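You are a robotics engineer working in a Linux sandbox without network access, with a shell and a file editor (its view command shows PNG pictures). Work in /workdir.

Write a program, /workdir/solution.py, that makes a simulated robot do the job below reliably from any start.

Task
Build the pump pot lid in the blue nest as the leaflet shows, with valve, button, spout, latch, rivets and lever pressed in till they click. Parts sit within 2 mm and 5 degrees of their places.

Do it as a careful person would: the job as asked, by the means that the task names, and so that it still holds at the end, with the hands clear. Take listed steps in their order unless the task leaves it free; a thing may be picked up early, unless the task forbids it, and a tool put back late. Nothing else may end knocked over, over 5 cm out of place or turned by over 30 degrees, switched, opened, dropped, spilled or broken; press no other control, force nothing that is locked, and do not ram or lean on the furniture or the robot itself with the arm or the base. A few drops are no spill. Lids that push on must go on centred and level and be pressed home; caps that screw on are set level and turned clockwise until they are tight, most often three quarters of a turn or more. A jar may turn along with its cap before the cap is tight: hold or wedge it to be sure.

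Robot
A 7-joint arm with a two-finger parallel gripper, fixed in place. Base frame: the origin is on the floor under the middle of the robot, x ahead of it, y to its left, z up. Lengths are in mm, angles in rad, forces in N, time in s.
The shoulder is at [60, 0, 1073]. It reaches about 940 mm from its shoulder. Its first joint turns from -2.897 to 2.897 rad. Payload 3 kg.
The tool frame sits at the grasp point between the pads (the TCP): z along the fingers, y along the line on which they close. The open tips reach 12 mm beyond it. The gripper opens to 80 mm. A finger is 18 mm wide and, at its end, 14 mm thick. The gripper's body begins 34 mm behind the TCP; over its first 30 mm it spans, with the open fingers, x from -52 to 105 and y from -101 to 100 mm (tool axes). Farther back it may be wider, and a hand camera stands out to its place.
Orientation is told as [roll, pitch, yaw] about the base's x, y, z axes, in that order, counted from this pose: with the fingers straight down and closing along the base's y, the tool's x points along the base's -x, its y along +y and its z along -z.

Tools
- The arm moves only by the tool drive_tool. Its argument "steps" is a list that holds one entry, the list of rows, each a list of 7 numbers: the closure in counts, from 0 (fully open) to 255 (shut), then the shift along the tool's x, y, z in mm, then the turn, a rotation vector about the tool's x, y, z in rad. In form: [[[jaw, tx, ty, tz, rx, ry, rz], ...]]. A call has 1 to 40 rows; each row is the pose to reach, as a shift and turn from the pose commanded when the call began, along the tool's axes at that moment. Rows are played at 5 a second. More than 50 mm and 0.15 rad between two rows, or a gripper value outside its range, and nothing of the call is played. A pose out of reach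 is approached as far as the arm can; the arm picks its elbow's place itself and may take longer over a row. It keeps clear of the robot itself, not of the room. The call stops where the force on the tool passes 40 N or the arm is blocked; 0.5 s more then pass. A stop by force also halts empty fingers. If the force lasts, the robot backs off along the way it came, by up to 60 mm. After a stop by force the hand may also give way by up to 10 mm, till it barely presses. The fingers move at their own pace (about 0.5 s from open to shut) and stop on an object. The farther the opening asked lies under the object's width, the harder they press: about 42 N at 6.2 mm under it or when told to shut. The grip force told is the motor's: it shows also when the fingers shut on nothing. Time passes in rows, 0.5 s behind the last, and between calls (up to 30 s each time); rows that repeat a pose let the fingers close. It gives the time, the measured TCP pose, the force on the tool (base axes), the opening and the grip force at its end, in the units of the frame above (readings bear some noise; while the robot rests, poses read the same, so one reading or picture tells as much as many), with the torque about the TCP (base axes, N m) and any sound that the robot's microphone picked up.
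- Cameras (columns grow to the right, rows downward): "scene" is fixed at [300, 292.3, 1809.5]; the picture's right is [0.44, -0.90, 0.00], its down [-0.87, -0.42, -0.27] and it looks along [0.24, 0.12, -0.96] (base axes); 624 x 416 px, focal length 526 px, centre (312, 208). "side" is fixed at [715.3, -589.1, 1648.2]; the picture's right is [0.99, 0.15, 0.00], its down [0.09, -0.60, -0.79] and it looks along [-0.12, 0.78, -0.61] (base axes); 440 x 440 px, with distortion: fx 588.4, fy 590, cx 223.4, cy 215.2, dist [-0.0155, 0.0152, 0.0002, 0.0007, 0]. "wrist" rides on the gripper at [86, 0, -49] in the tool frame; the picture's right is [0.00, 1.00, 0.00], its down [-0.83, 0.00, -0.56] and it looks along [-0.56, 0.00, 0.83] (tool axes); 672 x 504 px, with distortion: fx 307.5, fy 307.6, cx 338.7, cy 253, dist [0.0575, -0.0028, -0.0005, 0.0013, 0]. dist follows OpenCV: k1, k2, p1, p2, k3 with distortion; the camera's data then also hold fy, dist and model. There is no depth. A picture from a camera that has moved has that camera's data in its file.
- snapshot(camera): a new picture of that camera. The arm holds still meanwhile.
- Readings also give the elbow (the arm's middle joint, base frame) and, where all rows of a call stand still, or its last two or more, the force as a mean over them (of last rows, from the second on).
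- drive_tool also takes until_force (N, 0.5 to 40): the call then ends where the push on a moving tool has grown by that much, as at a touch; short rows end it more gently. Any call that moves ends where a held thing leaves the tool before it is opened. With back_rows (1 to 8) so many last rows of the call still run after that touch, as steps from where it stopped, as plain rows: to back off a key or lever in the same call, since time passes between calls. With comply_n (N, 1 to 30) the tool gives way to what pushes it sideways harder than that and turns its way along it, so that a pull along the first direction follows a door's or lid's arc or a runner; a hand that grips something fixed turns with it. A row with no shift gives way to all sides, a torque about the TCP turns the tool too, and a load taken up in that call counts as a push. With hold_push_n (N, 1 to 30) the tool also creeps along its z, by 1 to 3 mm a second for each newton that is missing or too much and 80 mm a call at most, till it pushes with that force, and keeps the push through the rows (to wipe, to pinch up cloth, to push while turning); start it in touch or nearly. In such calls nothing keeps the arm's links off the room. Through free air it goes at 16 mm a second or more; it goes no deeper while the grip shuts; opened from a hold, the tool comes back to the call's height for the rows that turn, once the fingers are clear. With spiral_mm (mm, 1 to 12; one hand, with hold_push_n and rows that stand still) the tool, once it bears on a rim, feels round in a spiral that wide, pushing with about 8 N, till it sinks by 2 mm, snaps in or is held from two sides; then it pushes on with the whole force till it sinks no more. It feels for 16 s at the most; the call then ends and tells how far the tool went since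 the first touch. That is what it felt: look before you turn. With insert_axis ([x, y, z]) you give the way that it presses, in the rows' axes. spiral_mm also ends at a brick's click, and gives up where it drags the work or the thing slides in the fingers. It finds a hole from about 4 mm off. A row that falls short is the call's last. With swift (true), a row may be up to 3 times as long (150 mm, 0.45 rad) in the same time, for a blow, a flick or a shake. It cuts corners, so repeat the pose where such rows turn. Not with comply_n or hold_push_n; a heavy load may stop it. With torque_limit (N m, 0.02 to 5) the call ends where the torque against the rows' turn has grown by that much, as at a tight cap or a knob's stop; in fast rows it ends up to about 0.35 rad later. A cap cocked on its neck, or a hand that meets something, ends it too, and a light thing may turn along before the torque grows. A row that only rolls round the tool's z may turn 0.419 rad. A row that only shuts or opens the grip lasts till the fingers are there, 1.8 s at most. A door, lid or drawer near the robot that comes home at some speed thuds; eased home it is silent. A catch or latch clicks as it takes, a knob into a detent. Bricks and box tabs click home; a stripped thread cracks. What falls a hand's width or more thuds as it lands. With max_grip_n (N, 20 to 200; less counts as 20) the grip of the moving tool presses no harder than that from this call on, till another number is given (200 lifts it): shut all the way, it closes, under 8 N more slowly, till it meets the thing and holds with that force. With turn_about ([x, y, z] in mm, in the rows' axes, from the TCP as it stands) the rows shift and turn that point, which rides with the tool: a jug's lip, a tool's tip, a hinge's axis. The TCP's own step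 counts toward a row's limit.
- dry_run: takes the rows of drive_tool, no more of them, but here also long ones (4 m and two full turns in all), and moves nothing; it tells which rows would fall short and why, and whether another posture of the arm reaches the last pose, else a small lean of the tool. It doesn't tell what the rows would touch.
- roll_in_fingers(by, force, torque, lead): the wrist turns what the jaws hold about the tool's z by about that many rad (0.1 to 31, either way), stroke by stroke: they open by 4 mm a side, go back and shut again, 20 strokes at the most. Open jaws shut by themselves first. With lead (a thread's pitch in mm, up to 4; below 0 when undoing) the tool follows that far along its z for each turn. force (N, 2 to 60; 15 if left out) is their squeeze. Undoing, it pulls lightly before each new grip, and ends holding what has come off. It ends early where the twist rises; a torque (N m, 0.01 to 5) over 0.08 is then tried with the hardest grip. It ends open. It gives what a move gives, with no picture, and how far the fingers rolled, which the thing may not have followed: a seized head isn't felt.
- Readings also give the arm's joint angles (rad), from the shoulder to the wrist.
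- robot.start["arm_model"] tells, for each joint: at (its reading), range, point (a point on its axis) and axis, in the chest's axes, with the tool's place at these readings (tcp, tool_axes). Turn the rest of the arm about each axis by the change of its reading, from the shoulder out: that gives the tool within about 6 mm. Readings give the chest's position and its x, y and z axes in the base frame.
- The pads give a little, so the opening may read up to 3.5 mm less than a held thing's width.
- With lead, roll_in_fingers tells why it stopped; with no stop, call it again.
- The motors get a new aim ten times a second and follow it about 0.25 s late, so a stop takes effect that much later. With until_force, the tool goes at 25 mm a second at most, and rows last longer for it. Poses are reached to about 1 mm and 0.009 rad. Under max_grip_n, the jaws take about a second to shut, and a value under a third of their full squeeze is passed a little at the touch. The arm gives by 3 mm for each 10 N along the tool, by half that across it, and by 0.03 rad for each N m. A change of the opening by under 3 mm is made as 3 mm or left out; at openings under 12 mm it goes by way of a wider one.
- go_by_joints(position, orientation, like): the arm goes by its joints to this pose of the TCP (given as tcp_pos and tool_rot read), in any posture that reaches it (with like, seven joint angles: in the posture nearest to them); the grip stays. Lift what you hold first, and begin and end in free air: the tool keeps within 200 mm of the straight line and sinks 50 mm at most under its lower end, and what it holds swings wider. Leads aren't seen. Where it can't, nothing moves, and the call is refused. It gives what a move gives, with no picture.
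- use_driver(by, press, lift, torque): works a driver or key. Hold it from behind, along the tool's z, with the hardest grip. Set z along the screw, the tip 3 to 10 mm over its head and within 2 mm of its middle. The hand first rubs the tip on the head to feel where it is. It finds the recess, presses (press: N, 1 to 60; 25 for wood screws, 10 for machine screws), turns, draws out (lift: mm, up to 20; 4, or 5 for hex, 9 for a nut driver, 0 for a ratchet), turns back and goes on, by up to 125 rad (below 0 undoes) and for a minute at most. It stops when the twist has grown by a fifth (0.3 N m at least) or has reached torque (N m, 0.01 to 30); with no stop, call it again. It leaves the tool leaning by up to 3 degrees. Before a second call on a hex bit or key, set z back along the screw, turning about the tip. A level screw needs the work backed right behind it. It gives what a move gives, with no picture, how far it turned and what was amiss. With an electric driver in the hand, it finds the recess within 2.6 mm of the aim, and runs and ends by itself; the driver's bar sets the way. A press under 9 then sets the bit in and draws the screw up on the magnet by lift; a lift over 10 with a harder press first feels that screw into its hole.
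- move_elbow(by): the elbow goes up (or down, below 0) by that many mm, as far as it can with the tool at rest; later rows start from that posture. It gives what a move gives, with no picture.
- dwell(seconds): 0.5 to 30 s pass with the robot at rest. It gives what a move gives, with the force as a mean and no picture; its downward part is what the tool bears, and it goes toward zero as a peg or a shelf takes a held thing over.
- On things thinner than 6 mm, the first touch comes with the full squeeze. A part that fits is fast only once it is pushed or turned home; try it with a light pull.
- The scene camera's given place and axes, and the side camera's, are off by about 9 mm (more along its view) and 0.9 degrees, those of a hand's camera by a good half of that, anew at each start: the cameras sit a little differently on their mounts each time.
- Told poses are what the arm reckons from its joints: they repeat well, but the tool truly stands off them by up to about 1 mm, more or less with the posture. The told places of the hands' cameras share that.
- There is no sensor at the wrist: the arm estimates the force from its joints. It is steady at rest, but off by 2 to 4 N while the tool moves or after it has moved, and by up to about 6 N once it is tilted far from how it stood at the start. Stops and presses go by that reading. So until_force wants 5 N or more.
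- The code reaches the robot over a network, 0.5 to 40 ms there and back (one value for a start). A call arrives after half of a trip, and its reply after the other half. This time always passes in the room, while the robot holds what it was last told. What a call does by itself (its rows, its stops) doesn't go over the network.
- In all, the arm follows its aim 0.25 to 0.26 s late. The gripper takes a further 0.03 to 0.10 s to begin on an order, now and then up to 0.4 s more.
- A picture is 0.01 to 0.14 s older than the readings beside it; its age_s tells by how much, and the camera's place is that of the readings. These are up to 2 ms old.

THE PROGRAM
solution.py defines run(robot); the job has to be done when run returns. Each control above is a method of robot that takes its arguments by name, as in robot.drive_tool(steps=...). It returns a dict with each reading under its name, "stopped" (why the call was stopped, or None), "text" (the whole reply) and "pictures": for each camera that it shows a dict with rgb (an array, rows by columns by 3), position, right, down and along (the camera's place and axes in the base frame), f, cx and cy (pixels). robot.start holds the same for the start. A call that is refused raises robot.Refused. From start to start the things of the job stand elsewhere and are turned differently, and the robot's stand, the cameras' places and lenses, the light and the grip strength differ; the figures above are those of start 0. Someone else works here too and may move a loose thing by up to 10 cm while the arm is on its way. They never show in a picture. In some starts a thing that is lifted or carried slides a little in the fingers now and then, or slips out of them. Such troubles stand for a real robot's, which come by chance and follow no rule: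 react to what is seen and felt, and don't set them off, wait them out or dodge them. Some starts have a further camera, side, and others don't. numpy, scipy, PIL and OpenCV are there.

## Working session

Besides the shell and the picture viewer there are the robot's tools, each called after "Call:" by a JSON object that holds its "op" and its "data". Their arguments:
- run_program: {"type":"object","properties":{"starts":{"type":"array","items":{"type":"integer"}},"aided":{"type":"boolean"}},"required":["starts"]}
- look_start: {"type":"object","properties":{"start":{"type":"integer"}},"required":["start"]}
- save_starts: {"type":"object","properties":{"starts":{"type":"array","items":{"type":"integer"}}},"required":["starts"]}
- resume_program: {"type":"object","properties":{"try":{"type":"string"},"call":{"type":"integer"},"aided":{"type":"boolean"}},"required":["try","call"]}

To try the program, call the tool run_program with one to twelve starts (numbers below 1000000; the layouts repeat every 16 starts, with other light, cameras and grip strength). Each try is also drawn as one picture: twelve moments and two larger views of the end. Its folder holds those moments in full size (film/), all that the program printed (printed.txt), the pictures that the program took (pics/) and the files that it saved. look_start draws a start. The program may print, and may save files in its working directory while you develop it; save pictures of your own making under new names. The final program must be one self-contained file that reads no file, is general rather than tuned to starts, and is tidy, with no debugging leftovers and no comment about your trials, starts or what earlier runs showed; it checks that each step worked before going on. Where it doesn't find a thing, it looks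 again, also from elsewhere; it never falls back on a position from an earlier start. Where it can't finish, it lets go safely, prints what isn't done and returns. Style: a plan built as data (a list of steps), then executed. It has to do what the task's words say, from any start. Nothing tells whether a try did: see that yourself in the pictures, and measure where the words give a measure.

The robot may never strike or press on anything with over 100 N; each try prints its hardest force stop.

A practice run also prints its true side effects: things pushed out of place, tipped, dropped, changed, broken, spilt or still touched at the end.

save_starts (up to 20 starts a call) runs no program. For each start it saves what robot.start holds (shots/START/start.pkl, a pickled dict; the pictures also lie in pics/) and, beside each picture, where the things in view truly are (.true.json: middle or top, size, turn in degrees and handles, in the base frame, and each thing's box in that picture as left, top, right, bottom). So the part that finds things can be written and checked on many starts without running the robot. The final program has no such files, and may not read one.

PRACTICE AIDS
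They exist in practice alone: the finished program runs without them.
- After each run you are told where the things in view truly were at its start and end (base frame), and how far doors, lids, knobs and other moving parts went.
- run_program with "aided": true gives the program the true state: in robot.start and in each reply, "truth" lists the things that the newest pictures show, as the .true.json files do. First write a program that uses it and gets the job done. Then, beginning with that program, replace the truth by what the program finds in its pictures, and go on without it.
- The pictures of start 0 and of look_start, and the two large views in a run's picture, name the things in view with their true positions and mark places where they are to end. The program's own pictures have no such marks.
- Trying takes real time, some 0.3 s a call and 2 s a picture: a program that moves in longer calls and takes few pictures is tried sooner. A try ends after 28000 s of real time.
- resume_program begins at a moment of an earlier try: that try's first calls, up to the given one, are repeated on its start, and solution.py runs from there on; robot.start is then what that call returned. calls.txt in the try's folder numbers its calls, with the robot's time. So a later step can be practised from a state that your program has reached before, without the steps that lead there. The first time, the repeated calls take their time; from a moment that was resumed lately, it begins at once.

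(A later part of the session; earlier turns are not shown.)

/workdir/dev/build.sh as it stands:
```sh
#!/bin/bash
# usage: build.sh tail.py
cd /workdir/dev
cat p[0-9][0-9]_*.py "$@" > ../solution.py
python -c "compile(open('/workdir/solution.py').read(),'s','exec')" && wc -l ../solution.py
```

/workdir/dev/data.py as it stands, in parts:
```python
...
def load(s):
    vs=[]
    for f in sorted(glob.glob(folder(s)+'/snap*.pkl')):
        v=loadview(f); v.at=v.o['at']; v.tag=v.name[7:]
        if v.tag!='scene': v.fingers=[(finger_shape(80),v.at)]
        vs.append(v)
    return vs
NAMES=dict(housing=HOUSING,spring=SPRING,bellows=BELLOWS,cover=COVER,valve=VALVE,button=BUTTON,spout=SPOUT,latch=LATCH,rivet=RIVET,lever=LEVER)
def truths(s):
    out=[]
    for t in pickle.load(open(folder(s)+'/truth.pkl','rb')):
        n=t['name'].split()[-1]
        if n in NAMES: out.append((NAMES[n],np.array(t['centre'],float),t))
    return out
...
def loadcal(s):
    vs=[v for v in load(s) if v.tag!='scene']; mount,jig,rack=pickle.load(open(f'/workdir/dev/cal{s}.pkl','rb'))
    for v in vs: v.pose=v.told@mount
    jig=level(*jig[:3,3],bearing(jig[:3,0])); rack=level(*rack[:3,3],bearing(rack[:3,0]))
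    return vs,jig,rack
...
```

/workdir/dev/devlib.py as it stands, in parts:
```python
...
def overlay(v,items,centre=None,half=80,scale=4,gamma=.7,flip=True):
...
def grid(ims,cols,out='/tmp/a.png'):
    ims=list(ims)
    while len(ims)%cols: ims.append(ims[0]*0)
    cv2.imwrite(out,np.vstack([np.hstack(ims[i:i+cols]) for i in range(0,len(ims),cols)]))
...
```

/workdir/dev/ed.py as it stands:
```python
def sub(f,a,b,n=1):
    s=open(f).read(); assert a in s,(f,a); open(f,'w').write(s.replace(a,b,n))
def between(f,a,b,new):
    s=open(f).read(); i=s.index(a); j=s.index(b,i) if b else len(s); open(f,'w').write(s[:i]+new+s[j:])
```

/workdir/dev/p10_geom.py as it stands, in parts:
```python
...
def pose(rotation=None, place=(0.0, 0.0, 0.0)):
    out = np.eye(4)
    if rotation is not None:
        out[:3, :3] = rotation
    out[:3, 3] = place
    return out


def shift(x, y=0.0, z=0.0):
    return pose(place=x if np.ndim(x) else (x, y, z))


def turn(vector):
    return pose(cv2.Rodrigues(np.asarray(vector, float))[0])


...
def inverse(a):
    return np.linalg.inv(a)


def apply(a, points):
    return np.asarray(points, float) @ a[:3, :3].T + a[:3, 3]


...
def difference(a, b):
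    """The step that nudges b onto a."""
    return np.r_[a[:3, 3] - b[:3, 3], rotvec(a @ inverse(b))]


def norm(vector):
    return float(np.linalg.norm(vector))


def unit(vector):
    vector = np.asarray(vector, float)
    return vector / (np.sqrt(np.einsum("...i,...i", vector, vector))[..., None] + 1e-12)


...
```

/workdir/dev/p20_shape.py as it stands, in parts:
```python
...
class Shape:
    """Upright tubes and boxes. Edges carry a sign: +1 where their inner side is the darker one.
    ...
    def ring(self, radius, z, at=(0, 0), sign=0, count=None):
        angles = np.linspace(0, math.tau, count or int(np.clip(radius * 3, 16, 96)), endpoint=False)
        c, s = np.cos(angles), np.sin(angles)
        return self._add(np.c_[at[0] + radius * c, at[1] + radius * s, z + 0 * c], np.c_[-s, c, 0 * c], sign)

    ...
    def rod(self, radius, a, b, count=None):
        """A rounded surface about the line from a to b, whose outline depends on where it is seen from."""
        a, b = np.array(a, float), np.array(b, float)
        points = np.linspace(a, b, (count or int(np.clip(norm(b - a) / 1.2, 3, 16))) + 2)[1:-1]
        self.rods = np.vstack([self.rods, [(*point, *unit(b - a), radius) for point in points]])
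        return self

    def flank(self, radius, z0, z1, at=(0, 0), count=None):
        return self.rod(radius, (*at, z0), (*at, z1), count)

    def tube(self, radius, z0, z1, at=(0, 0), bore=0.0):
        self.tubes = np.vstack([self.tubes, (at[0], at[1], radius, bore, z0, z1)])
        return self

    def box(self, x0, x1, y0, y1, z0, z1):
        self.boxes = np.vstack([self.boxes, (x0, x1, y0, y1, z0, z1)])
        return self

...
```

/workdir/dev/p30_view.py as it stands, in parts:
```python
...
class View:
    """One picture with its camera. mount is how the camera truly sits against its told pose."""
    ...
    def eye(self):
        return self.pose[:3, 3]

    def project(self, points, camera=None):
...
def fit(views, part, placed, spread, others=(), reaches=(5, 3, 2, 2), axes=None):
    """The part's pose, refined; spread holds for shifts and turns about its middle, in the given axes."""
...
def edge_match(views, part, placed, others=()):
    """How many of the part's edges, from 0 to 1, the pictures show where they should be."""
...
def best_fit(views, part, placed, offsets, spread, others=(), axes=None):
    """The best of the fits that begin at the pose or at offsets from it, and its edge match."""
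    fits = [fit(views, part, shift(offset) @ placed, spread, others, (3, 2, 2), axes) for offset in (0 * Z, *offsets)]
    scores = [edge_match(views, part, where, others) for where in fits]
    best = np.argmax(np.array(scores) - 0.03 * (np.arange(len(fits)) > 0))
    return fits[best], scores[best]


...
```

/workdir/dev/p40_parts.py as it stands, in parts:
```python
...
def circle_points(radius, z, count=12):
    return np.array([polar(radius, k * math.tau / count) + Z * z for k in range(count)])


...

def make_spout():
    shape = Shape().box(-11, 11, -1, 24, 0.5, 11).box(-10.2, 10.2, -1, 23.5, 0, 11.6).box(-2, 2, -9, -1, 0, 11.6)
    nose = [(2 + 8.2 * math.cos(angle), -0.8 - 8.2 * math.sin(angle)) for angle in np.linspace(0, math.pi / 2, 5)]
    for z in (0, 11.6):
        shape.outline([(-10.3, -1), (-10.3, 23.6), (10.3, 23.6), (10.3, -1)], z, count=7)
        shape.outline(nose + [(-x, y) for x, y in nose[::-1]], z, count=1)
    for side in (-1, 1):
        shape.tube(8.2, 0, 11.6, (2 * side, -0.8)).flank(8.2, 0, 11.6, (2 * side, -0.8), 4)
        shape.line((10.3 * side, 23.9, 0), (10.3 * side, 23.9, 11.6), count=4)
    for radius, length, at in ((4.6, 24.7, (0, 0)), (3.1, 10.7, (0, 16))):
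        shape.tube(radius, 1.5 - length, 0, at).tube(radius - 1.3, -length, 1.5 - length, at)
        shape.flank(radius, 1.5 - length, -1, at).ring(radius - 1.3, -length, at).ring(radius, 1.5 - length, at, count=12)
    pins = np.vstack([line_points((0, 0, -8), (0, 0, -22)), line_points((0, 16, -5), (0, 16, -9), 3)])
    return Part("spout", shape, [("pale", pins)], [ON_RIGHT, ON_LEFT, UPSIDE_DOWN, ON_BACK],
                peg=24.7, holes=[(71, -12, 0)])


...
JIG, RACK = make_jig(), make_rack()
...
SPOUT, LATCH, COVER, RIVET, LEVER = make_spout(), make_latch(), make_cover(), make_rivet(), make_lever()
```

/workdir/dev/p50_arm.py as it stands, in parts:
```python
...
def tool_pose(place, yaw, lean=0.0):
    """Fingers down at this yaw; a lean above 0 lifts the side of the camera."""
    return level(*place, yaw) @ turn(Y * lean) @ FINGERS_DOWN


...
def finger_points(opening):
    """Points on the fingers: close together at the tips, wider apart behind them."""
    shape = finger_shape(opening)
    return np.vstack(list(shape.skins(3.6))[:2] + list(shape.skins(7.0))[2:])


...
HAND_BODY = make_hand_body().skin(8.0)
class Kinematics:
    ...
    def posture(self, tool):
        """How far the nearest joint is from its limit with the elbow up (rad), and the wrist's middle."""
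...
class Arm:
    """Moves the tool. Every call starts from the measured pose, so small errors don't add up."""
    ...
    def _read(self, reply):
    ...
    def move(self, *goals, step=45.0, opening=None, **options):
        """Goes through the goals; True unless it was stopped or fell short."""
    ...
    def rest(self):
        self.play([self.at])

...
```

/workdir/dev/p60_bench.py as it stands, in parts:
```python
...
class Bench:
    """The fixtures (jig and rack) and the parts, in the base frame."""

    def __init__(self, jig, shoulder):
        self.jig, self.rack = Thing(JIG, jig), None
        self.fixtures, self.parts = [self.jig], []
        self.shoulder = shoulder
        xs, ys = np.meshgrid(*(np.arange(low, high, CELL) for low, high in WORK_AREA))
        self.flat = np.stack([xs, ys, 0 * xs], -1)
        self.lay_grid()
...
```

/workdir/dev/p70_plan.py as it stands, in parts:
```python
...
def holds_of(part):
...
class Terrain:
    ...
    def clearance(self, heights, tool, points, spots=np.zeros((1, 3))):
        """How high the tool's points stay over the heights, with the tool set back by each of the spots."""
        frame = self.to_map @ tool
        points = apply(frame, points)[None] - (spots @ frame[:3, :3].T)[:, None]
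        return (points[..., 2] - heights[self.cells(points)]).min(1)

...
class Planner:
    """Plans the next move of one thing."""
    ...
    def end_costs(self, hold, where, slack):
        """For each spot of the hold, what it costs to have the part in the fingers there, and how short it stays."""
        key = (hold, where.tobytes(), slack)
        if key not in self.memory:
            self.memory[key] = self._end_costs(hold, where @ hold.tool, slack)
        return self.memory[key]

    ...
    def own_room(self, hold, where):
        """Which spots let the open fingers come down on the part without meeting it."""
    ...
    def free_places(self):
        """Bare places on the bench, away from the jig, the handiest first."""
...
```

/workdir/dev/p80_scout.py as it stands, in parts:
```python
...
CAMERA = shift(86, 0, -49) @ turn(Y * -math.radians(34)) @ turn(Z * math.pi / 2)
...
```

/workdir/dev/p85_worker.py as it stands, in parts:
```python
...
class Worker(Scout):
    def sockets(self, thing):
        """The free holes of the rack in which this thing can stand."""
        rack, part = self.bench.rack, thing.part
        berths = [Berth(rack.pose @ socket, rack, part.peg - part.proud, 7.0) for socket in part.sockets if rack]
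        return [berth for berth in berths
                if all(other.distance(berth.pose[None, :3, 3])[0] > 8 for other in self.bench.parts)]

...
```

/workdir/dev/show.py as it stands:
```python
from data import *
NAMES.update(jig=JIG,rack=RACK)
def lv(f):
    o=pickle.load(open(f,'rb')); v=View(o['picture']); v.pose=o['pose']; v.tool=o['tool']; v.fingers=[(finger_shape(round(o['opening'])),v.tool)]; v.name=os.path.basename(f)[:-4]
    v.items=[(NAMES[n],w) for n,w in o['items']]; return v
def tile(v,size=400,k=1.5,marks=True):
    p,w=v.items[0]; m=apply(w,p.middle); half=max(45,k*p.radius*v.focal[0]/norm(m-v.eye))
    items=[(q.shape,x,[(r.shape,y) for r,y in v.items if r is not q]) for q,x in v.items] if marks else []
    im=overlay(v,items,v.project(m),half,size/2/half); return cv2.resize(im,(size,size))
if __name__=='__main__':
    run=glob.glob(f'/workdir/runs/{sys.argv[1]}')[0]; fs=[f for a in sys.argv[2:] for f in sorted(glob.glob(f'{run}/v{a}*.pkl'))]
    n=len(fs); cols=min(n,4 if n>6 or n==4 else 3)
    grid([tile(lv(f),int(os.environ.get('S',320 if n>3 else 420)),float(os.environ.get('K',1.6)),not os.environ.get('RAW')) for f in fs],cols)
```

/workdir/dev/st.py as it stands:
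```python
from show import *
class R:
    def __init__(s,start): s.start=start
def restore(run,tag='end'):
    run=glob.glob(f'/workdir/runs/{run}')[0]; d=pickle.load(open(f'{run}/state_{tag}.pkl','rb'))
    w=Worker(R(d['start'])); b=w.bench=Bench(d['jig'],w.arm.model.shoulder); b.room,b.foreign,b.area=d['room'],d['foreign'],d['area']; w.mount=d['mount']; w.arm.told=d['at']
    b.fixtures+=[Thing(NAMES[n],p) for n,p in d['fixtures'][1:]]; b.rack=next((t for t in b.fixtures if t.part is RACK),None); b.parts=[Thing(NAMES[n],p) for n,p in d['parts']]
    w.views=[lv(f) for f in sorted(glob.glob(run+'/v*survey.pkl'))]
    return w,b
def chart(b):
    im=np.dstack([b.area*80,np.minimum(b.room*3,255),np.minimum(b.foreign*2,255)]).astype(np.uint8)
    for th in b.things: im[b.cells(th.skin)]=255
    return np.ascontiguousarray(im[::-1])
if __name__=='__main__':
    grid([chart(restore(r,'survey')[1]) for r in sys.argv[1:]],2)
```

```bash
cd /workdir/dev; export OMP_NUM_THREADS=1; cat > /tmp/tail.py <<'E'

def run(robot):
    arm=Arm(robot); rng=np.random.default_rng(0)
    def cam():
        r=robot.snapshot(camera='wrist'); v=View(r['pictures']['wrist']); return v.told@inverse(CAMERA),r
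    f=lambda d:f"{d[0]:5.2f},{d[1]:5.2f},{d[2]:5.2f}|{d[3]*1e3:3.0f},{d[4]*1e3:3.0f},{d[5]*1e3:3.0f}"
    arm.move(tool_pose((520,400,930),0.7)); arm.rest()
    C,r=cam(); print(r['text'][:300]); print(sorted(r))
    for k,(step,n,opt) in enumerate([((0,0,0),1,{}),((0,0,0),3,{}),((0,0,2.5),2,{}),((0,0,0),1,{}),((.5,0,0),1,{}),((.5,0,0),1,{}),((0,.5,0),1,{}),((0,0,2.5),4,dict(until_force=8)),((0,0,0),1,{}),((0,0,8),1,dict(until_force=8)),((0,0,0),1,{}),((-20,20,-10),2,{}),((0,0,0),1,{}),((0,0,0),1,{}),((0,0,2.5),6,dict(until_force=8)),((0,0,-2.5),6,{})]):
        rows=[[0,*(np.array(step,float)*(i+1)).tolist(),0,0,0] for i in range(n)]
        arm._read(robot.drive_tool(steps=[rows],**opt)); C=C@shift(np.array(step,float)*n)
        T,r=cam()
        print(step,n,len(opt),'read',f(difference(arm.told,C)),' cam',f(difference(T,C)))
E
./build.sh /tmp/tail.py
```

```text
1822 ../solution.py
```

Call:
{"op": "run_program", "data": {"starts": [0], "aided": true}}

```text
start 0: the program ran to its end; ended at 19 s after 35 calls; force stops 0; side effects: none; picture: runs/013_start0/film.png
truly, at the start (base frame, mm): black lid housing middle [328.0, 730.0, 779.0], turned 166.0 degrees; large steel spring middle [359.0, 443.0, 766.0], turned 1.0 degrees; white pump bellows middle [409.0, 328.0, 770.0], turned -140.0 degrees; blue lid cover middle [718.0, 424.0, 764.0], turned -154.0 degrees; green air valve middle [600.0, 281.0, 781.0], turned -45.0 degrees; grey pump button middle [491.0, 241.0, 764.0], turned -140.0 degrees; chrome spout middle [552.0, 319.0, 761.0], turned -25.0 degrees; red thumb latch middle [763.0, 143.0, 757.0], turned -166.0 degrees; white push rivet middle [469.0, 562.0, 756.0], turned 108.0 degrees; white push rivet middle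 [640.0, 120.0, 756.0], turned 111.0 degrees; white push rivet middle [655.0, 303.0, 756.0], turned 32.0 degrees; yellow lock lever middle [630.0, 249.0, 783.0], turned -45.0 degrees
truly, at the end (base frame, mm): black lid housing middle [328.0, 730.0, 779.0], turned 166.0 degrees; large steel spring middle [359.0, 443.0, 766.0], turned 1.0 degrees; white pump bellows middle [409.0, 328.0, 770.0], turned -140.0 degrees; blue lid cover middle [718.0, 424.0, 764.0], turned -154.0 degrees; green air valve middle [600.0, 281.0, 781.0], turned -45.0 degrees; grey pump button middle [491.0, 241.0, 764.0], turned -140.0 degrees; chrome spout middle [552.0, 319.0, 761.0], turned -25.0 degrees; red thumb latch middle [763.0, 143.0, 757.0], turned -166.0 degrees; white push rivet middle [469.0, 562.0, 756.0], turned 108.0 degrees; white push rivet middle [640.0, 120.0, 756.0], turned 111.0 degrees; white push rivet middle [655.0, 303.0, 756.0], turned 32.0 degrees; yellow lock lever middle [630.0, 249.0, 783.0], turned -45.0 degrees; leaflet middle [789.0, 661.0, 883.0], turned -49.0 degrees
taken
['pictures', 'stopped', 'taken', 'text', 'truth']
(0, 0, 0) 1 0 read  0.21, 0.56,-0.14| -4,  0, -1  cam -0.00,-0.11, 0.09| -0,  0,  0
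(0, 0, 0) 3 0 read  0.21, 0.56,-0.14| -4,  0, -1  cam -0.00,-0.11,-0.01| -0,  0,  0
(0, 0, 2.5) 2 0 read  0.49, 0.76,-0.44| -5,  2, -1  cam  0.15,-0.22,-0.17| -1,  0,  1
(0, 0, 0) 1 0 read  0.49, 0.76,-0.34| -4,  0, -1  cam  0.17,-0.21,-0.14| -1, -0,  0
(0.5, 0, 0) 1 0 read  0.88, 1.08,-0.34| -4,  0, -1  cam  0.55, 0.11,-0.03| -1, -0,  0
(0.5, 0, 0) 1 0 read  0.36, 1.10,-0.14| -4,  0, -1  cam -0.05, 0.11,-0.12| -1, -0,  0
(0, 0.5, 0) 1 0 read  0.68, 0.61,-0.24| -4,  0, -1  cam  0.37,-0.38,-0.24| -1, -0,  0
(0, 0, 2.5) 4 1 read  0.65, 0.80,-0.14| -4,  0, -1  cam  0.46, 0.01, 0.08| -1, -0,  0
(0, 0, 0) 1 0 read  0.55, 0.80,-0.14| -4,  0, -1  cam  0.45, 0.11, 0.08| -1, -0,  0
(0, 0, 8) 1 1 read  0.63, 0.79,-0.34| -5,  2, -1  cam  0.21, 0.10, 0.15| -1,  0,  0
(0, 0, 0) 1 0 read  0.73, 0.89,-0.14| -4,  0, -1  cam  0.23, 0.12, 0.19| -1, -0,  0
(-20, 20, -10) 2 0 read  0.47, 0.67,-0.62| -7,  2,  0  cam  0.36, 0.08,-0.12| -3,  0,  0
(0, 0, 0) 1 0 read  0.37, 0.87,-0.32| -4,  0, -1  cam  0.18, 0.18, 0.02| -1, -0,  0
(0, 0, 0) 1 0 read  0.27, 0.77,-0.32| -4,  0, -1  cam  0.18, 0.18, 0.02| -1, -0,  0
(0, 0, 2.5) 6 1 read  0.13, 0.65,-0.82| -5,  2, -1  cam  0.04,-0.14,-0.40| -1, -0,  0
(0, 0, -2.5) 6 0 read  0.07, 0.47,-0.42| -4,  0, -1  cam -0.11,-0.21, 0.03| -1, -1,  0
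```

```bash
cd /workdir/dev; export OMP_NUM_THREADS=1; cat > /tmp/tail.py <<'E'

def run(robot):
    arm=Arm(robot); rng=np.random.default_rng(0)
    def cam():
        r=robot.snapshot(camera='wrist'); v=View(r['pictures']['wrist']); return v.told@inverse(CAMERA),r
    f=lambda d:f"{d[0]:5.2f},{d[1]:5.2f},{d[2]:5.2f}|{d[3]*1e3:3.0f},{d[4]*1e3:3.0f},{d[5]*1e3:3.0f}"
    arm.move(tool_pose((520,400,930),0.7)); arm.rest()
    C,r=cam()
    for step,rot,snap in [((0,0,2.5),0,0),((0,0,2.5),0,0),((0,0,0),0,0),((0,0,2.5),0,0),((0,0,2.5),0,1),((0,0,2.5),.004,1),((0,0,2.5),.004,1),((0,0,2.5),.004,1),((0,0,2.5),.004,0),((0,0,2.5),.004,0),((0,0,0),0,0),((0,0,0),0,1),((20,0,-20),.08,1),((0,0,0),0,1),((20,0,-20),.08,1),((0,0,0),0,1),((0,30,0),0,0),((0,0,0),0,1)]:
        rv=unit(rng.normal(size=3))*rot
        arm._read(robot.drive_tool(steps=[[[0,*map(float,step),*map(float,rv)]]])); C=C@shift(np.array(step,float))@turn(rv)
        print(step,rot,'read',f(difference(arm.told,C)),' cam',f(difference(cam()[0],C)) if snap else '')
E
./build.sh /tmp/tail.py
```

```text
1821 ../solution.py
```

Call:
{"op": "run_program", "data": {"starts": [0], "aided": true}}

```text
start 0: the program ran to its end; ended at 17 s after 31 calls; force stops 0; side effects: none; picture: runs/014_start0/film.png
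truly, at the start (base frame, mm): black lid housing middle [328.0, 730.0, 779.0], turned 166.0 degrees; large steel spring middle [359.0, 443.0, 766.0], turned 1.0 degrees; white pump bellows middle [409.0, 328.0, 770.0], turned -140.0 degrees; blue lid cover middle [718.0, 424.0, 764.0], turned -154.0 degrees; green air valve middle [600.0, 281.0, 781.0], turned -45.0 degrees; grey pump button middle [491.0, 241.0, 764.0], turned -140.0 degrees; chrome spout middle [552.0, 319.0, 761.0], turned -25.0 degrees; red thumb latch middle [763.0, 143.0, 757.0], turned -166.0 degrees; white push rivet middle [469.0, 562.0, 756.0], turned 108.0 degrees; white push rivet middle [640.0, 120.0, 756.0], turned 111.0 degrees; white push rivet middle [655.0, 303.0, 756.0], turned 32.0 degrees; yellow lock lever middle [630.0, 249.0, 783.0], turned -45.0 degrees
truly, at the end (base frame, mm): black lid housing middle [328.0, 730.0, 779.0], turned 166.0 degrees; large steel spring middle [359.0, 443.0, 766.0], turned 1.0 degrees; white pump bellows middle [409.0, 328.0, 770.0], turned -140.0 degrees; blue lid cover middle [718.0, 424.0, 764.0], turned -154.0 degrees; green air valve middle [600.0, 281.0, 781.0], turned -45.0 degrees; grey pump button middle [491.0, 241.0, 764.0], turned -140.0 degrees; chrome spout middle [552.0, 319.0, 761.0], turned -25.0 degrees; red thumb latch middle [763.0, 143.0, 757.0], turned -166.0 degrees; white push rivet middle [469.0, 562.0, 756.0], turned 108.0 degrees; white push rivet middle [640.0, 120.0, 756.0], turned 111.0 degrees; white push rivet middle [655.0, 303.0, 756.0], turned 32.0 degrees; yellow lock lever middle [630.0, 249.0, 783.0], turned -45.0 degrees; leaflet middle [789.0, 661.0, 883.0], turned -49.0 degrees
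(0, 0, 2.5) 0 read  0.56, 1.09, 0.16| -3,  1, -1  cam 
(0, 0, 2.5) 0 read  0.25, 0.99,-0.34| -4,  3, -1  cam 
(0, 0, 0) 0 read  0.25, 1.09,-0.14| -3,  1, -1  cam 
(0, 0, 2.5) 0 read  0.35, 1.08,-0.04| -4,  3, -1  cam 
(0, 0, 2.5) 0 read  0.44, 1.08,-0.04| -4,  3, -1  cam -0.05, 0.38, 0.26| -0,  0,  0
(0, 0, 2.5) 0.004 read  0.44, 1.38,-0.54| -7,  1, -3  cam  0.15, 0.60, 0.00| -4, -0, -1
(0, 0, 2.5) 0.004 read  0.53, 1.26,-0.04| -3, -1, -3  cam  0.35, 0.36, 0.58| -0, -2, -2
(0, 0, 2.5) 0.004 read  0.53, 1.16,-0.04| -2,  3, -2  cam  0.48, 0.45, 0.40|  1,  1, -1
(0, 0, 2.5) 0.004 read  0.82, 1.26, 0.36|  2,  5,  4  cam 
(0, 0, 2.5) 0.004 read  0.61, 1.26,-0.24| -2,  4,  5  cam 
(0, 0, 0) 0 read  0.71, 1.36,-0.04| -2,  4,  5  cam 
(0, 0, 0) 0 read  0.71, 1.36,-0.04| -2,  4,  5  cam  0.36, 0.75, 0.30|  0,  2,  6
(20, 0, -20) 0.08 read  0.40, 0.58,-0.55| -3,  2,  0  cam  0.18,-0.09,-0.35| -1, -1,  1
(0, 0, 0) 0 read  0.60, 0.78,-0.55| -5,  3,  2  cam  0.25, 0.13,-0.41| -2,  0,  3
(20, 0, -20) 0.08 read  0.97, 0.55,-0.16|  3, -4, -1  cam  0.57,-0.15, 0.04|  5, -5, -0
(0, 0, 0) 0 read  1.17, 0.75,-0.06|  3, -1, -1  cam  0.69,-0.07, 0.12|  5, -3, -0
(0, 30, 0) 0 read  0.26, 0.65, 0.30|  1, -2, -1  cam 
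(0, 0, 0) 0 read  0.36, 0.65, 0.20|  2, -2, -1  cam -0.12,-0.16, 0.39|  5, -3, -0
```

```bash
cd /workdir/dev; export OMP_NUM_THREADS=1; cat > e1.py <<'E'
# spout model check on recorded inspect / aim pictures
from show import *
for run,pairs,aims in (('011_start0',(53,57,61,65),(56,60,64)),('011_start5',(58,62,66,70),(61,65,69)),('011_start12',(59,63,66,70,75),(62,69,73,74,78))):
    g=lambda n: lv(glob.glob(f'/workdir/runs/{run}/v{n:03d}*.pkl')[0])
    st=pickle.load(open(f'/workdir/runs/{run}/state_end.pkl','rb')); fx=[(NAMES[n].shape,p) for n,p in st['fixtures'] if n in('jig','rack','housing','button')]; rack=dict(st['fixtures'])['rack']
    for n in pairs:
        vs=[g(n),g(n+1)]; w=vs[0].items[0][1]; sock=rack@SPOUT.sockets[0]
        if norm(sock[:3,3]-w[:3,3])<5:
            r=fit(vs,RACK,rack,(.5,.5,.3,.002,.002,.004),[(SPOUT.shape,w)],(3,2,2)); w=r@SPOUT.sockets[0]; tag='rack'
        else: tag=''
        f,s=best_fit(vs,SPOUT,w,circle_points(1.6,0,4),(2,2,.15,.003,.003,.1),fx)
        print(run[4:],n,tag,f'{edge_match(vs,SPOUT,w,fx):.2f} -> {s:.2f}',(difference(inverse(w)@f,np.eye(4))*[1,1,1,57,57,57]).round(1))
    for n in aims:
        v=g(n); w=v.items[0][1]; m=apply(w,SPOUT.middle); best=(0,)
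        for a in (0,-.05,.05):
            piv=v.tool; gs=piv@turn(X*a)@inverse(piv)@w
            f=fit([v],SPOUT,gs,(.5,.6,.5,.03,.03,.01),(),(4,3,2,2),v.tool); best=max(best,(edge_match([v],SPOUT,f),a,f),key=lambda x:x[0])
        print(run[4:],n,'aim',f'{edge_match([v],SPOUT,w):.2f} -> {best[0]:.2f}',(difference(inverse(v.tool)@best[2],inverse(v.tool)@w)*[1,1,1,57,57,57]).round(1))
E
python e1.py > /tmp/o1; python - <<'E'
from ed import *
between('p40_parts.py','def make_spout','    pins = np.vstack','''def make_spout():
    shape = Shape().box(-11, 11, 0, 23, 1, 11).box(-10, 10, 0, 24, 1, 11).box(-10, 10, 0, 23, 0, 12)
    shape.box(-2, 2, -9, 0, 1, 11).box(-2, 2, -8, 0, 0, 12)
    half = [(10, 23)] + [(2 + 8 * math.cos(angle), -8 * math.sin(angle)) for angle in np.linspace(0, math.pi / 2, 5)]
    rim = half + [(-x, y) for x, y in half[::-1]] + half[:1]
    for (a, b), z in itertools.product(zip(rim, rim[1:]), (1, 11)):
        shape.rod(1.0, (*a, z), (*b, z), int(math.dist(a, b) / 2.5))
    for side in (-1, 1):
        shape.tube(9, 1, 11, (2 * side, 0)).tube(8, 0, 12, (2 * side, 0))
        shape.flank(9, 1, 11, (2 * side, 0), 4).flank(1.0, 1, 11, (10 * side, 23), 4)
    for radius, length, at in ((4.55, 24.8, (0, 0)), (3.05, 10.8, (0, 16))):
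        shape.tube(radius, 1.5 - length, 0, at).tube(radius - 1.3, -length, 1.5 - length, at)
        shape.flank(radius, 1.5 - length, -1, at).ring(radius - 1.3, -length, at).ring(radius, 1.5 - length, at, count=12)
''')
sub('p40_parts.py','peg=24.7','peg=24.8')
E
python e1.py > /tmp/o2; paste <(cut -c1-75 /tmp/o1) <(cut -d' ' -f3- /tmp/o2) | column -t -s$'\t'
```

```text
bash: column: command not found
```

```bash
paste <(cut -c1-75 /tmp/o1) <(cut -d' ' -f3- /tmp/o2)
```

```text
start0 53  0.76 -> 0.76 [ 0.  0.  0.  0.  0. -0.]	 0.74 -> 0.74 [-0.  -0.1 -0.   0.4  0.  -0. ]
start0 57  0.81 -> 0.81 [ 0. -0.  0. -0.  0. -0.]	 0.79 -> 0.79 [ 0.   0.  -0.1 -0.1  0.  -0. ]
start0 61 rack 0.65 -> 0.73 [-0.3  0.1 -0.  -0.   0.   0.8]	rack 0.44 -> 0.60 [-0.9 -0.1 -0.  -0.  -0.  -0. ]
start0 65  0.64 -> 0.65 [ 0.1  0.   0.   0.  -0.   0.1]	 0.65 -> 0.73 [ 0.1  0.6 -0.  -0.  -0.   1. ]
start0 56 aim 0.73 -> 0.75 [ 0.1  0.   0.1  0.9 -0.7  0.1]	aim 0.72 -> 0.81 [-0.1  0.   0.2  0.   1.2 -0.4]
start0 60 aim 0.71 -> 0.72 [-0.1  0.   0.1 -0.1  0.3  0. ]	aim 0.70 -> 0.72 [-0.3  0.   0.3  0.2  0.4  0.2]
start0 64 aim 0.63 -> 0.74 [-0.1 -0.1  0.   0.7 -0.6 -0.1]	aim 0.56 -> 0.81 [-0.1  0.4  0.1  2.2 -0.   0. ]
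start5 58  0.70 -> 0.70 [-0.  0. -0. -0.  0. -0.]	 0.71 -> 0.71 [ 0.  -0.1 -0.1  0.5  0.  -0. ]
start5 62  0.74 -> 0.74 [-0.  0.  0. -0. -0. -0.]	 0.72 -> 0.71 [-0.  -0.1 -0.   0.5  0.  -0. ]
start5 66 rack 0.61 -> 0.65 [-0.1 -0.3 -0.   0.  -0.   0.3]	rack 0.49 -> 0.64 [ 0.6 -0.6  0.   0.   0.   0.6]
start5 70  0.58 -> 0.59 [ 0.1  0.1 -0.   0.   0.   0.5]	 0.52 -> 0.74 [ 0.5  0.1 -0.   0.  -0.  -1. ]
start5 61 aim 0.76 -> 0.79 [-0.3  0.   0.3 -1.2 -0.2 -0.1]	aim 0.62 -> 0.71 [-0.3 -0.  -0.1 -0.   0.9  0.1]
start5 65 aim 0.74 -> 0.81 [-0.1 -0.3  0.3 -2.8 -0.1 -0.2]	aim 0.42 -> 0.50 [-0.2  0.6 -0.1 -1.9  0.5 -0.1]
start5 69 aim 0.59 -> 0.67 [ 0.1  0.3 -0.2 -0.   0.1 -0. ]	aim 0.63 -> 0.75 [ 0.2 -0.2 -0.2 -1.3  0.4 -0. ]
start12 59  0.75 -> 0.75 [-0. -0.  0.  0.  0. -0.]	 0.74 -> 0.75 [ 0.  -0.1 -0.2  0.5  0.  -0. ]
start12 63 rack 0.68 -> 0.73 [ 0.2 -0.4 -0.  -0.  -0.   1.3]	rack 0.49 -> 0.71 [ 0.5 -0.7 -0.   0.   0.   0.9]
start12 66  0.74 -> 0.75 [-0.  0.  0. -0.  0. -0.]	 0.76 -> 0.77 [-0.  -0.  -0.1  0.2  0.  -0. ]
start12 70 rack 0.68 -> 0.71 [-0.3  0.2 -0.  -0.   0.   0.1]	rack 0.66 -> 0.67 [-0.2 -0.1 -0.   0.  -0.  -0.3]
start12 75 rack 0.61 -> 0.73 [-0.7 -0.2 -0.  -0.   0.  -0.9]	rack 0.47 -> 0.61 [-0.7 -0.3 -0.  -0.  -0.   0.2]
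start12 62 aim 0.81 -> 0.89 [-0.1 -0.3 -0.2  1.9 -0.1  0.2]	aim 0.54 -> 0.65 [-0.2  0.  -0.1 -0.1  0.4  0. ]
start12 69 aim 0.78 -> 0.78 [-0.2  0.   0.2  0.2  0.2  0.2]	aim 0.75 -> 0.77 [-0.4  0.   0.3  0.2  0.8  0.2]
start12 73 aim 0.27 -> 0.55 [ 0.2 -0.2  0.1  3.9  0.  -0. ]	aim 0.25 -> 0.62 [-0.3 -0.2 -0.5  3.8  2.  -0. ]
start12 74 aim 0.45 -> 0.50 [ 0.  -0.   0.   0.8  0.2 -0.1]	aim 0.43 -> 0.64 [-0.4  0.3 -0.6  2.   1.3 -0. ]
start12 78 aim 0.37 -> 0.77 [ 0.3 -0.8 -0.3  3.1 -0.4 -0. ]	aim 0.37 -> 0.81 [ 0.1 -0.7 -0.2  3.5  0.4  0. ]
```

```bash
cd /workdir/dev; export OMP_NUM_THREADS=1; python - <<'E'
from show import *
ims=[]
for run,n in (('011_start0',61),('011_start5',66),('011_start12',63),('011_start12',75)):
    g=lambda n: lv(glob.glob(f'/workdir/runs/{run}/v{n:03d}*.pkl')[0])
    st=pickle.load(open(f'/workdir/runs/{run}/state_end.pkl','rb')); rack=dict(st['fixtures'])['rack']
    vs=[g(n),g(n+1)]; w=vs[0].items[0][1]
    r=fit(vs,RACK,rack,(.5,.5,.3,.002,.002,.004),[(SPOUT.shape,w)],(3,2,2)); print(difference(r,rack).round(3))
    for v in vs: v.items=[(SPOUT,r@SPOUT.sockets[0]),(RACK,r)]; ims.append(tile(v,320,1.0))
grid(ims,4)
E
```

```text
[-0.054 -0.051  0.156  0.001  0.     0.   ]
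[ 0.409 -0.567 -0.17   0.    -0.    -0.001]
[ 0.354 -0.043 -0.036 -0.001 -0.001 -0.001]
[ 0.109  0.09  -0.162  0.001  0.    -0.001]
```

View /tmp/a.png

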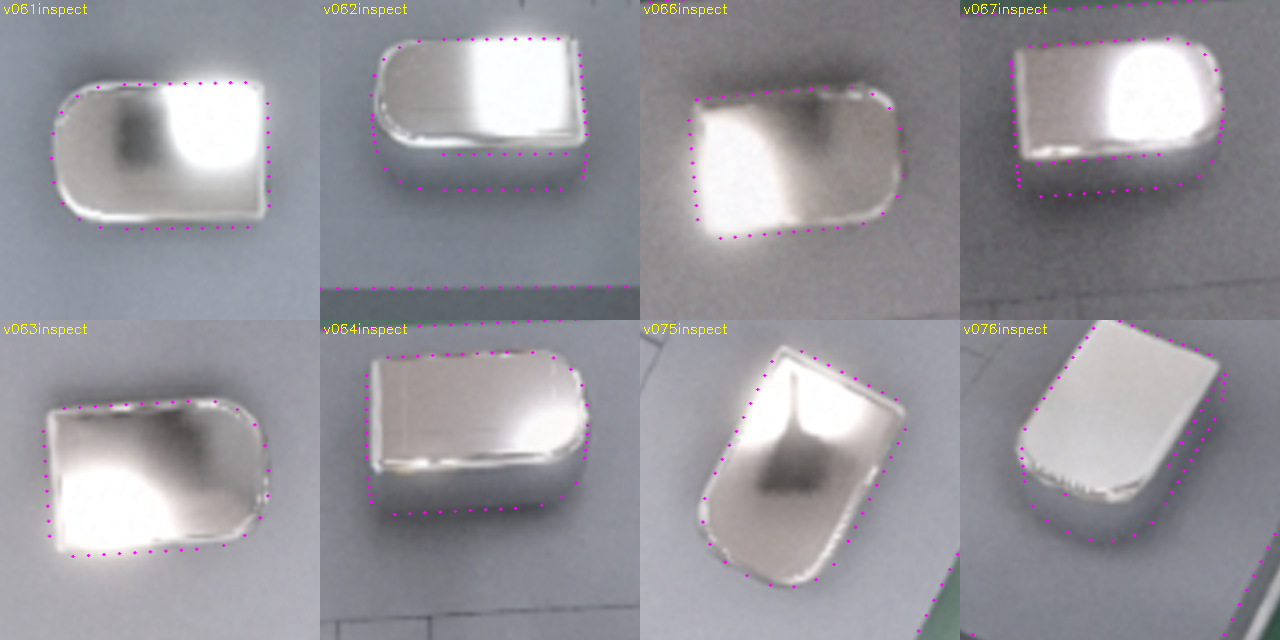

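```bash
cd /workdir/dev; export OMP_NUM_THREADS=1; python - <<'E'
from ed import *
between('p40_parts.py','def make_spout','    for radius, length, at in ((4.55','''def make_spout():
    shape = Shape().box(-10.6, 10.6, 0, 23, 1, 11).box(-10, 10, 0, 23.6, 1, 11).box(-10, 10, 0, 23, 0.4, 11.6)
    shape.box(-2, 2, -8.6, 0, 1, 11).box(-2, 2, -8, 0, 0.4, 11.6)
    half = [(10, 23)] + [(2 + 8 * math.cos(angle), -8 * math.sin(angle)) for angle in np.linspace(0, math.pi / 2, 5)]
    rim = half + [(-x, y) for x, y in half[::-1]] + half[:1]
    for (a, b), z in itertools.product(zip(rim, rim[1:]), (1, 11)):
        shape.rod(0.6, (*a, z), (*b, z), int(math.dist(a, b) / 2.5))
    for side in (-1, 1):
        shape.tube(8.6, 1, 11, (2 * side, 0)).tube(8, 0.4, 11.6, (2 * side, 0))
        shape.flank(8.6, 1, 11, (2 * side, 0), 4).flank(0.6, 1, 11, (10 * side, 23), 4)
''')
E
python e1.py
```

```text
start0 53  0.75 -> 0.75 [-0.  -0.1  0.   0.1  0.  -0. ]
start0 57  0.79 -> 0.79 [ 0.   0.  -0.1 -0.   0.  -0. ]
start0 61 rack 0.49 -> 0.73 [-0.8 -0.1  0.   0.  -0.  -0.2]
start0 65  0.73 -> 0.79 [ 0.   0.2  0.   0.   0.  -0.6]
start0 56 aim 0.69 -> 0.70 [-0.  -0.1  0.1  0.2 -0.1 -0.2]
start0 60 aim 0.64 -> 0.68 [ 0.1 -0.2 -0.3 -1.8 -1.2 -0.1]
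start0 64 aim 0.62 -> 0.78 [-0.  -0.  -0.2  0.6 -0.7 -0.2]
start5 58  0.69 -> 0.69 [-0.  -0.   0.   0.2  0.  -0. ]
start5 62  0.72 -> 0.72 [-0.  -0.1  0.   0.4 -0.   0. ]
start5 66 rack 0.71 -> 0.75 [ 0.3 -0.2 -0.   0.   0.   0.3]
start5 70  0.56 -> 0.60 [ 0.7 -0.   0.   0.  -0.  -1.5]
start5 61 aim 0.67 -> 0.79 [-0.2 -0.1 -0.  -0.3  0.7 -0. ]
start5 65 aim 0.49 -> 0.62 [-0.1  0.7  0.6 -2.8 -0.1 -0. ]
start5 69 aim 0.55 -> 0.64 [ 0.3  0.  -0.5 -0.6 -0.2  0. ]
start12 59  0.75 -> 0.75 [ 0.  -0.1 -0.1  0.4  0.  -0. ]
start12 63 rack 0.63 -> 0.81 [ 0.6 -0.3 -0.1 -0.   0.   0.7]
start12 66  0.73 -> 0.73 [ 0.   0.   0.1 -0.2 -0.  -0. ]
start12 70 rack 0.69 -> 0.77 [-0.4  0.2  0.   0.  -0.  -0.3]
start12 75 rack 0.49 -> 0.77 [-0.8  0.1  0.  -0.   0.  -0.7]
start12 62 aim 0.67 -> 0.82 [-0.2  0.5 -0.1  0.3  0.3  0.1]
start12 69 aim 0.72 -> 0.76 [-0.2 -0.   0.1 -0.  -1.   0.3]
start12 73 aim 0.30 -> 0.64 [-0.1 -0.2 -0.3  3.8  1.4  0. ]
start12 74 aim 0.45 -> 0.59 [-0.1  0.2 -0.2  2.   0.9 -0. ]
start12 78 aim 0.34 -> 0.75 [ 0.4 -0.8 -0.4  3.1 -0.8  0. ]
```

```bash
cd /workdir/dev; export OMP_NUM_THREADS=1; python - <<'E'
from st import *
w,b=restore('011_start11')
th=[t for t in b.parts if t.part is LATCH][0]
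print(apply(inverse(b.jig.pose),th.middle),(inverse(b.jig.pose)@th.pose).round(2),norm((th.middle-b.shoulder)[:2]))
p=Planner(b,w.arm,th); print([apply(inverse(b.jig.pose),x).round() for x in p.free_places()])
n=0
for h in holds_of(LATCH):
    T=th.pose@h.tool
    if T[2,2]<-.42 and abs(T[2,1])<.55:
        c=p.end_costs(h,th.pose,0.)[0]; o=p.own_room(h,th.pose)
        if np.isfinite(c).any(): print(h.width,round(math.degrees(math.acos(-T[2,2]))),np.isfinite(c).sum(),(np.isfinite(c)&o).sum(),c.min().round(2))
cv2.imwrite('/tmp/a.png',cv2.resize(chart(b),None,fx=2,fy=2,interpolation=0))
E
```

```text
[86.94613031 73.55819269  6.7673952 ] [[ 0.74 -0.    0.67 91.51]
 [ 0.67  0.   -0.74 68.5 ]
 [ 0.    1.    0.    2.34]
 [ 0.    0.    0.    1.  ]] 737.0966156425685
[array([-153., -135.,    0.]), array([-223., -138.,    0.]), array([-160.,  -65.,    0.]), array([ -88., -162.,    0.])]
```

```bash
cd /workdir/dev; export OMP_NUM_THREADS=1; python - <<'E'
from st import *
w,b=restore('011_start11')
th=[t for t in b.parts if t.part is LATCH][0]
p=Planner(b,w.arm,th); t=p.terrain
for h in holds_of(LATCH):
    T=th.pose@h.tool
    if T[2,2]<-.8 and abs(T[2,1])<.55 and h.width==40 and round(math.degrees(math.acos(-T[2,2])))%10==0:
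        tips=t.clearance(t.tight,T,np.vstack([finger_points(h.opening), finger_points(h.width)]),h.spots); k=np.argmin(h.costs+10*(tips<1))
        print(h.width,round(math.degrees(math.acos(-T[2,2]))),round(T[2,0],1),tips.max().round(1),h.spots[k],t.clearance(t.wide,T,HAND_BODY,h.spots[k][None]).round(1),w.arm.model.posture(T)[0].round(2))
print([(x.part.name,apply(inverse(b.jig.pose),x.middle).round()) for x in b.parts])
E
```

```text
Traceback (most recent call last):
  File "<stdin>", line 9, in <module>
AttributeError: 'float' object has no attribute 'round'
```

View /tmp/a.png

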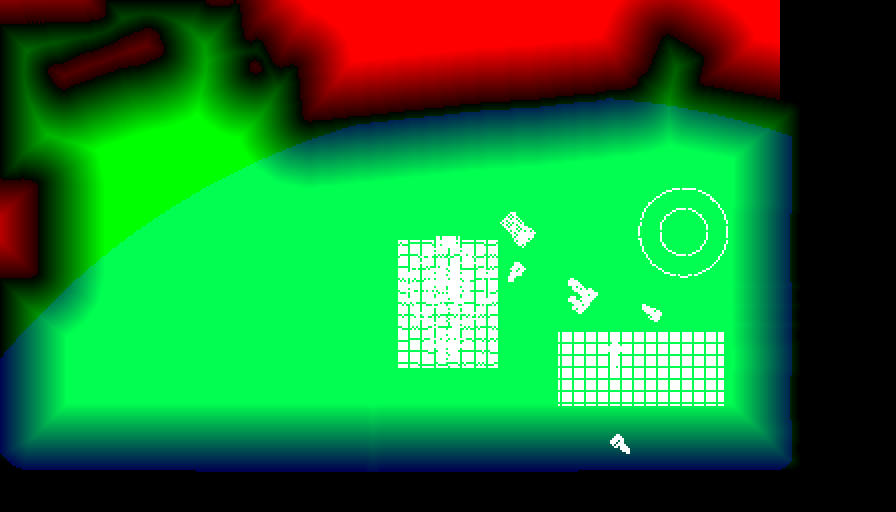

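```bash
cd /workdir/dev; export OMP_NUM_THREADS=1; python - <<'E'
from st import *
w,b=restore('011_start11')
th=[t for t in b.parts if t.part is LATCH][0]
p=Planner(b,w.arm,th); t=p.terrain
for h in holds_of(LATCH):
    T=th.pose@h.tool
    if T[2,2]<-.8 and abs(T[2,1])<.55 and h.width==40 and round(math.degrees(math.acos(-T[2,2])))%10==0:
        tips=t.clearance(t.tight,T,np.vstack([finger_points(h.opening), finger_points(h.width)]),h.spots); k=np.argmin(h.costs+10*(tips<1))
        print(h.width,round(math.degrees(math.acos(-T[2,2]))),round(T[2,0],1),tips.max().round(1),h.spots[k],t.clearance(t.wide,T,HAND_BODY,h.spots[k][None]).round(1),round(w.arm.model.posture(T)[0],2))
E
```

```text
40 30 0.5 -2.0 [0. 0. 3.] [17.9] -1.0
40 30 -0.5 -2.0 [0. 0. 3.] [-4.4] -1.0
40 20 0.3 -1.0 [0. 0. 3.] [4.9] 0.31
40 20 -0.3 -1.0 [0. 0. 3.] [14.4] 0.31
40 10 0.2 0.2 [-1.5  0.   3. ] [-26.2] 0.58
40 10 -0.2 0.2 [-1.5  0.   3. ] [23.6] 0.58
40 0 -0.0 0.9 [-1.5  0.   3. ] [-42.7] 0.7
40 0 0.0 0.9 [-1.5  0.   3. ] [25.5] 0.7
40 10 -0.2 0.1 [-1.5  0.   3. ] [-60.5] 0.74
40 10 0.2 0.1 [-1.5  0.   3. ] [-29.7] 0.74
40 20 -0.3 -1.1 [0. 0. 3.] [-78.7] 0.69
40 20 0.3 -1.1 [0. 0. 3.] [-40.9] 0.76
40 30 -0.5 -2.0 [0. 0. 3.] [-97.5] 0.37
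40 30 0.5 -2.0 [0. 0. 3.] [-52.6] 0.77
```

```bash
cd /workdir/dev; export OMP_NUM_THREADS=1; python - <<'E'
from st import *
ims=[]
for s in (2,13):
    vs,jig,rack=loadcal(s); c=apply(jig,(0,0,18))
    print([(p.name,apply(inverse(jig),c_).round(),t['tilt'],t['yaw']+45,t['foot_top_z']) for p,c_,t in truths(s) if norm(apply(inverse(jig),c_)[:2]-(0,-20))<110])
    for v in [v for v in vs if v.tag=='cal'][:4]:
        im=overlay(v,[],v.project(c),55,3); ims.append(im)
grid(ims,4)
E
```

```text
[('spout', array([ 65., -65.,  20.]), 90, -30.0, [758.0, 780.0]), ('latch', array([-1.,  0., 18.]), 56, -121.0, [750.0, 785.0])]
[('spout', array([ 0., -4., 21.]), 73, 127.0, [748.0, 793.0])]
```

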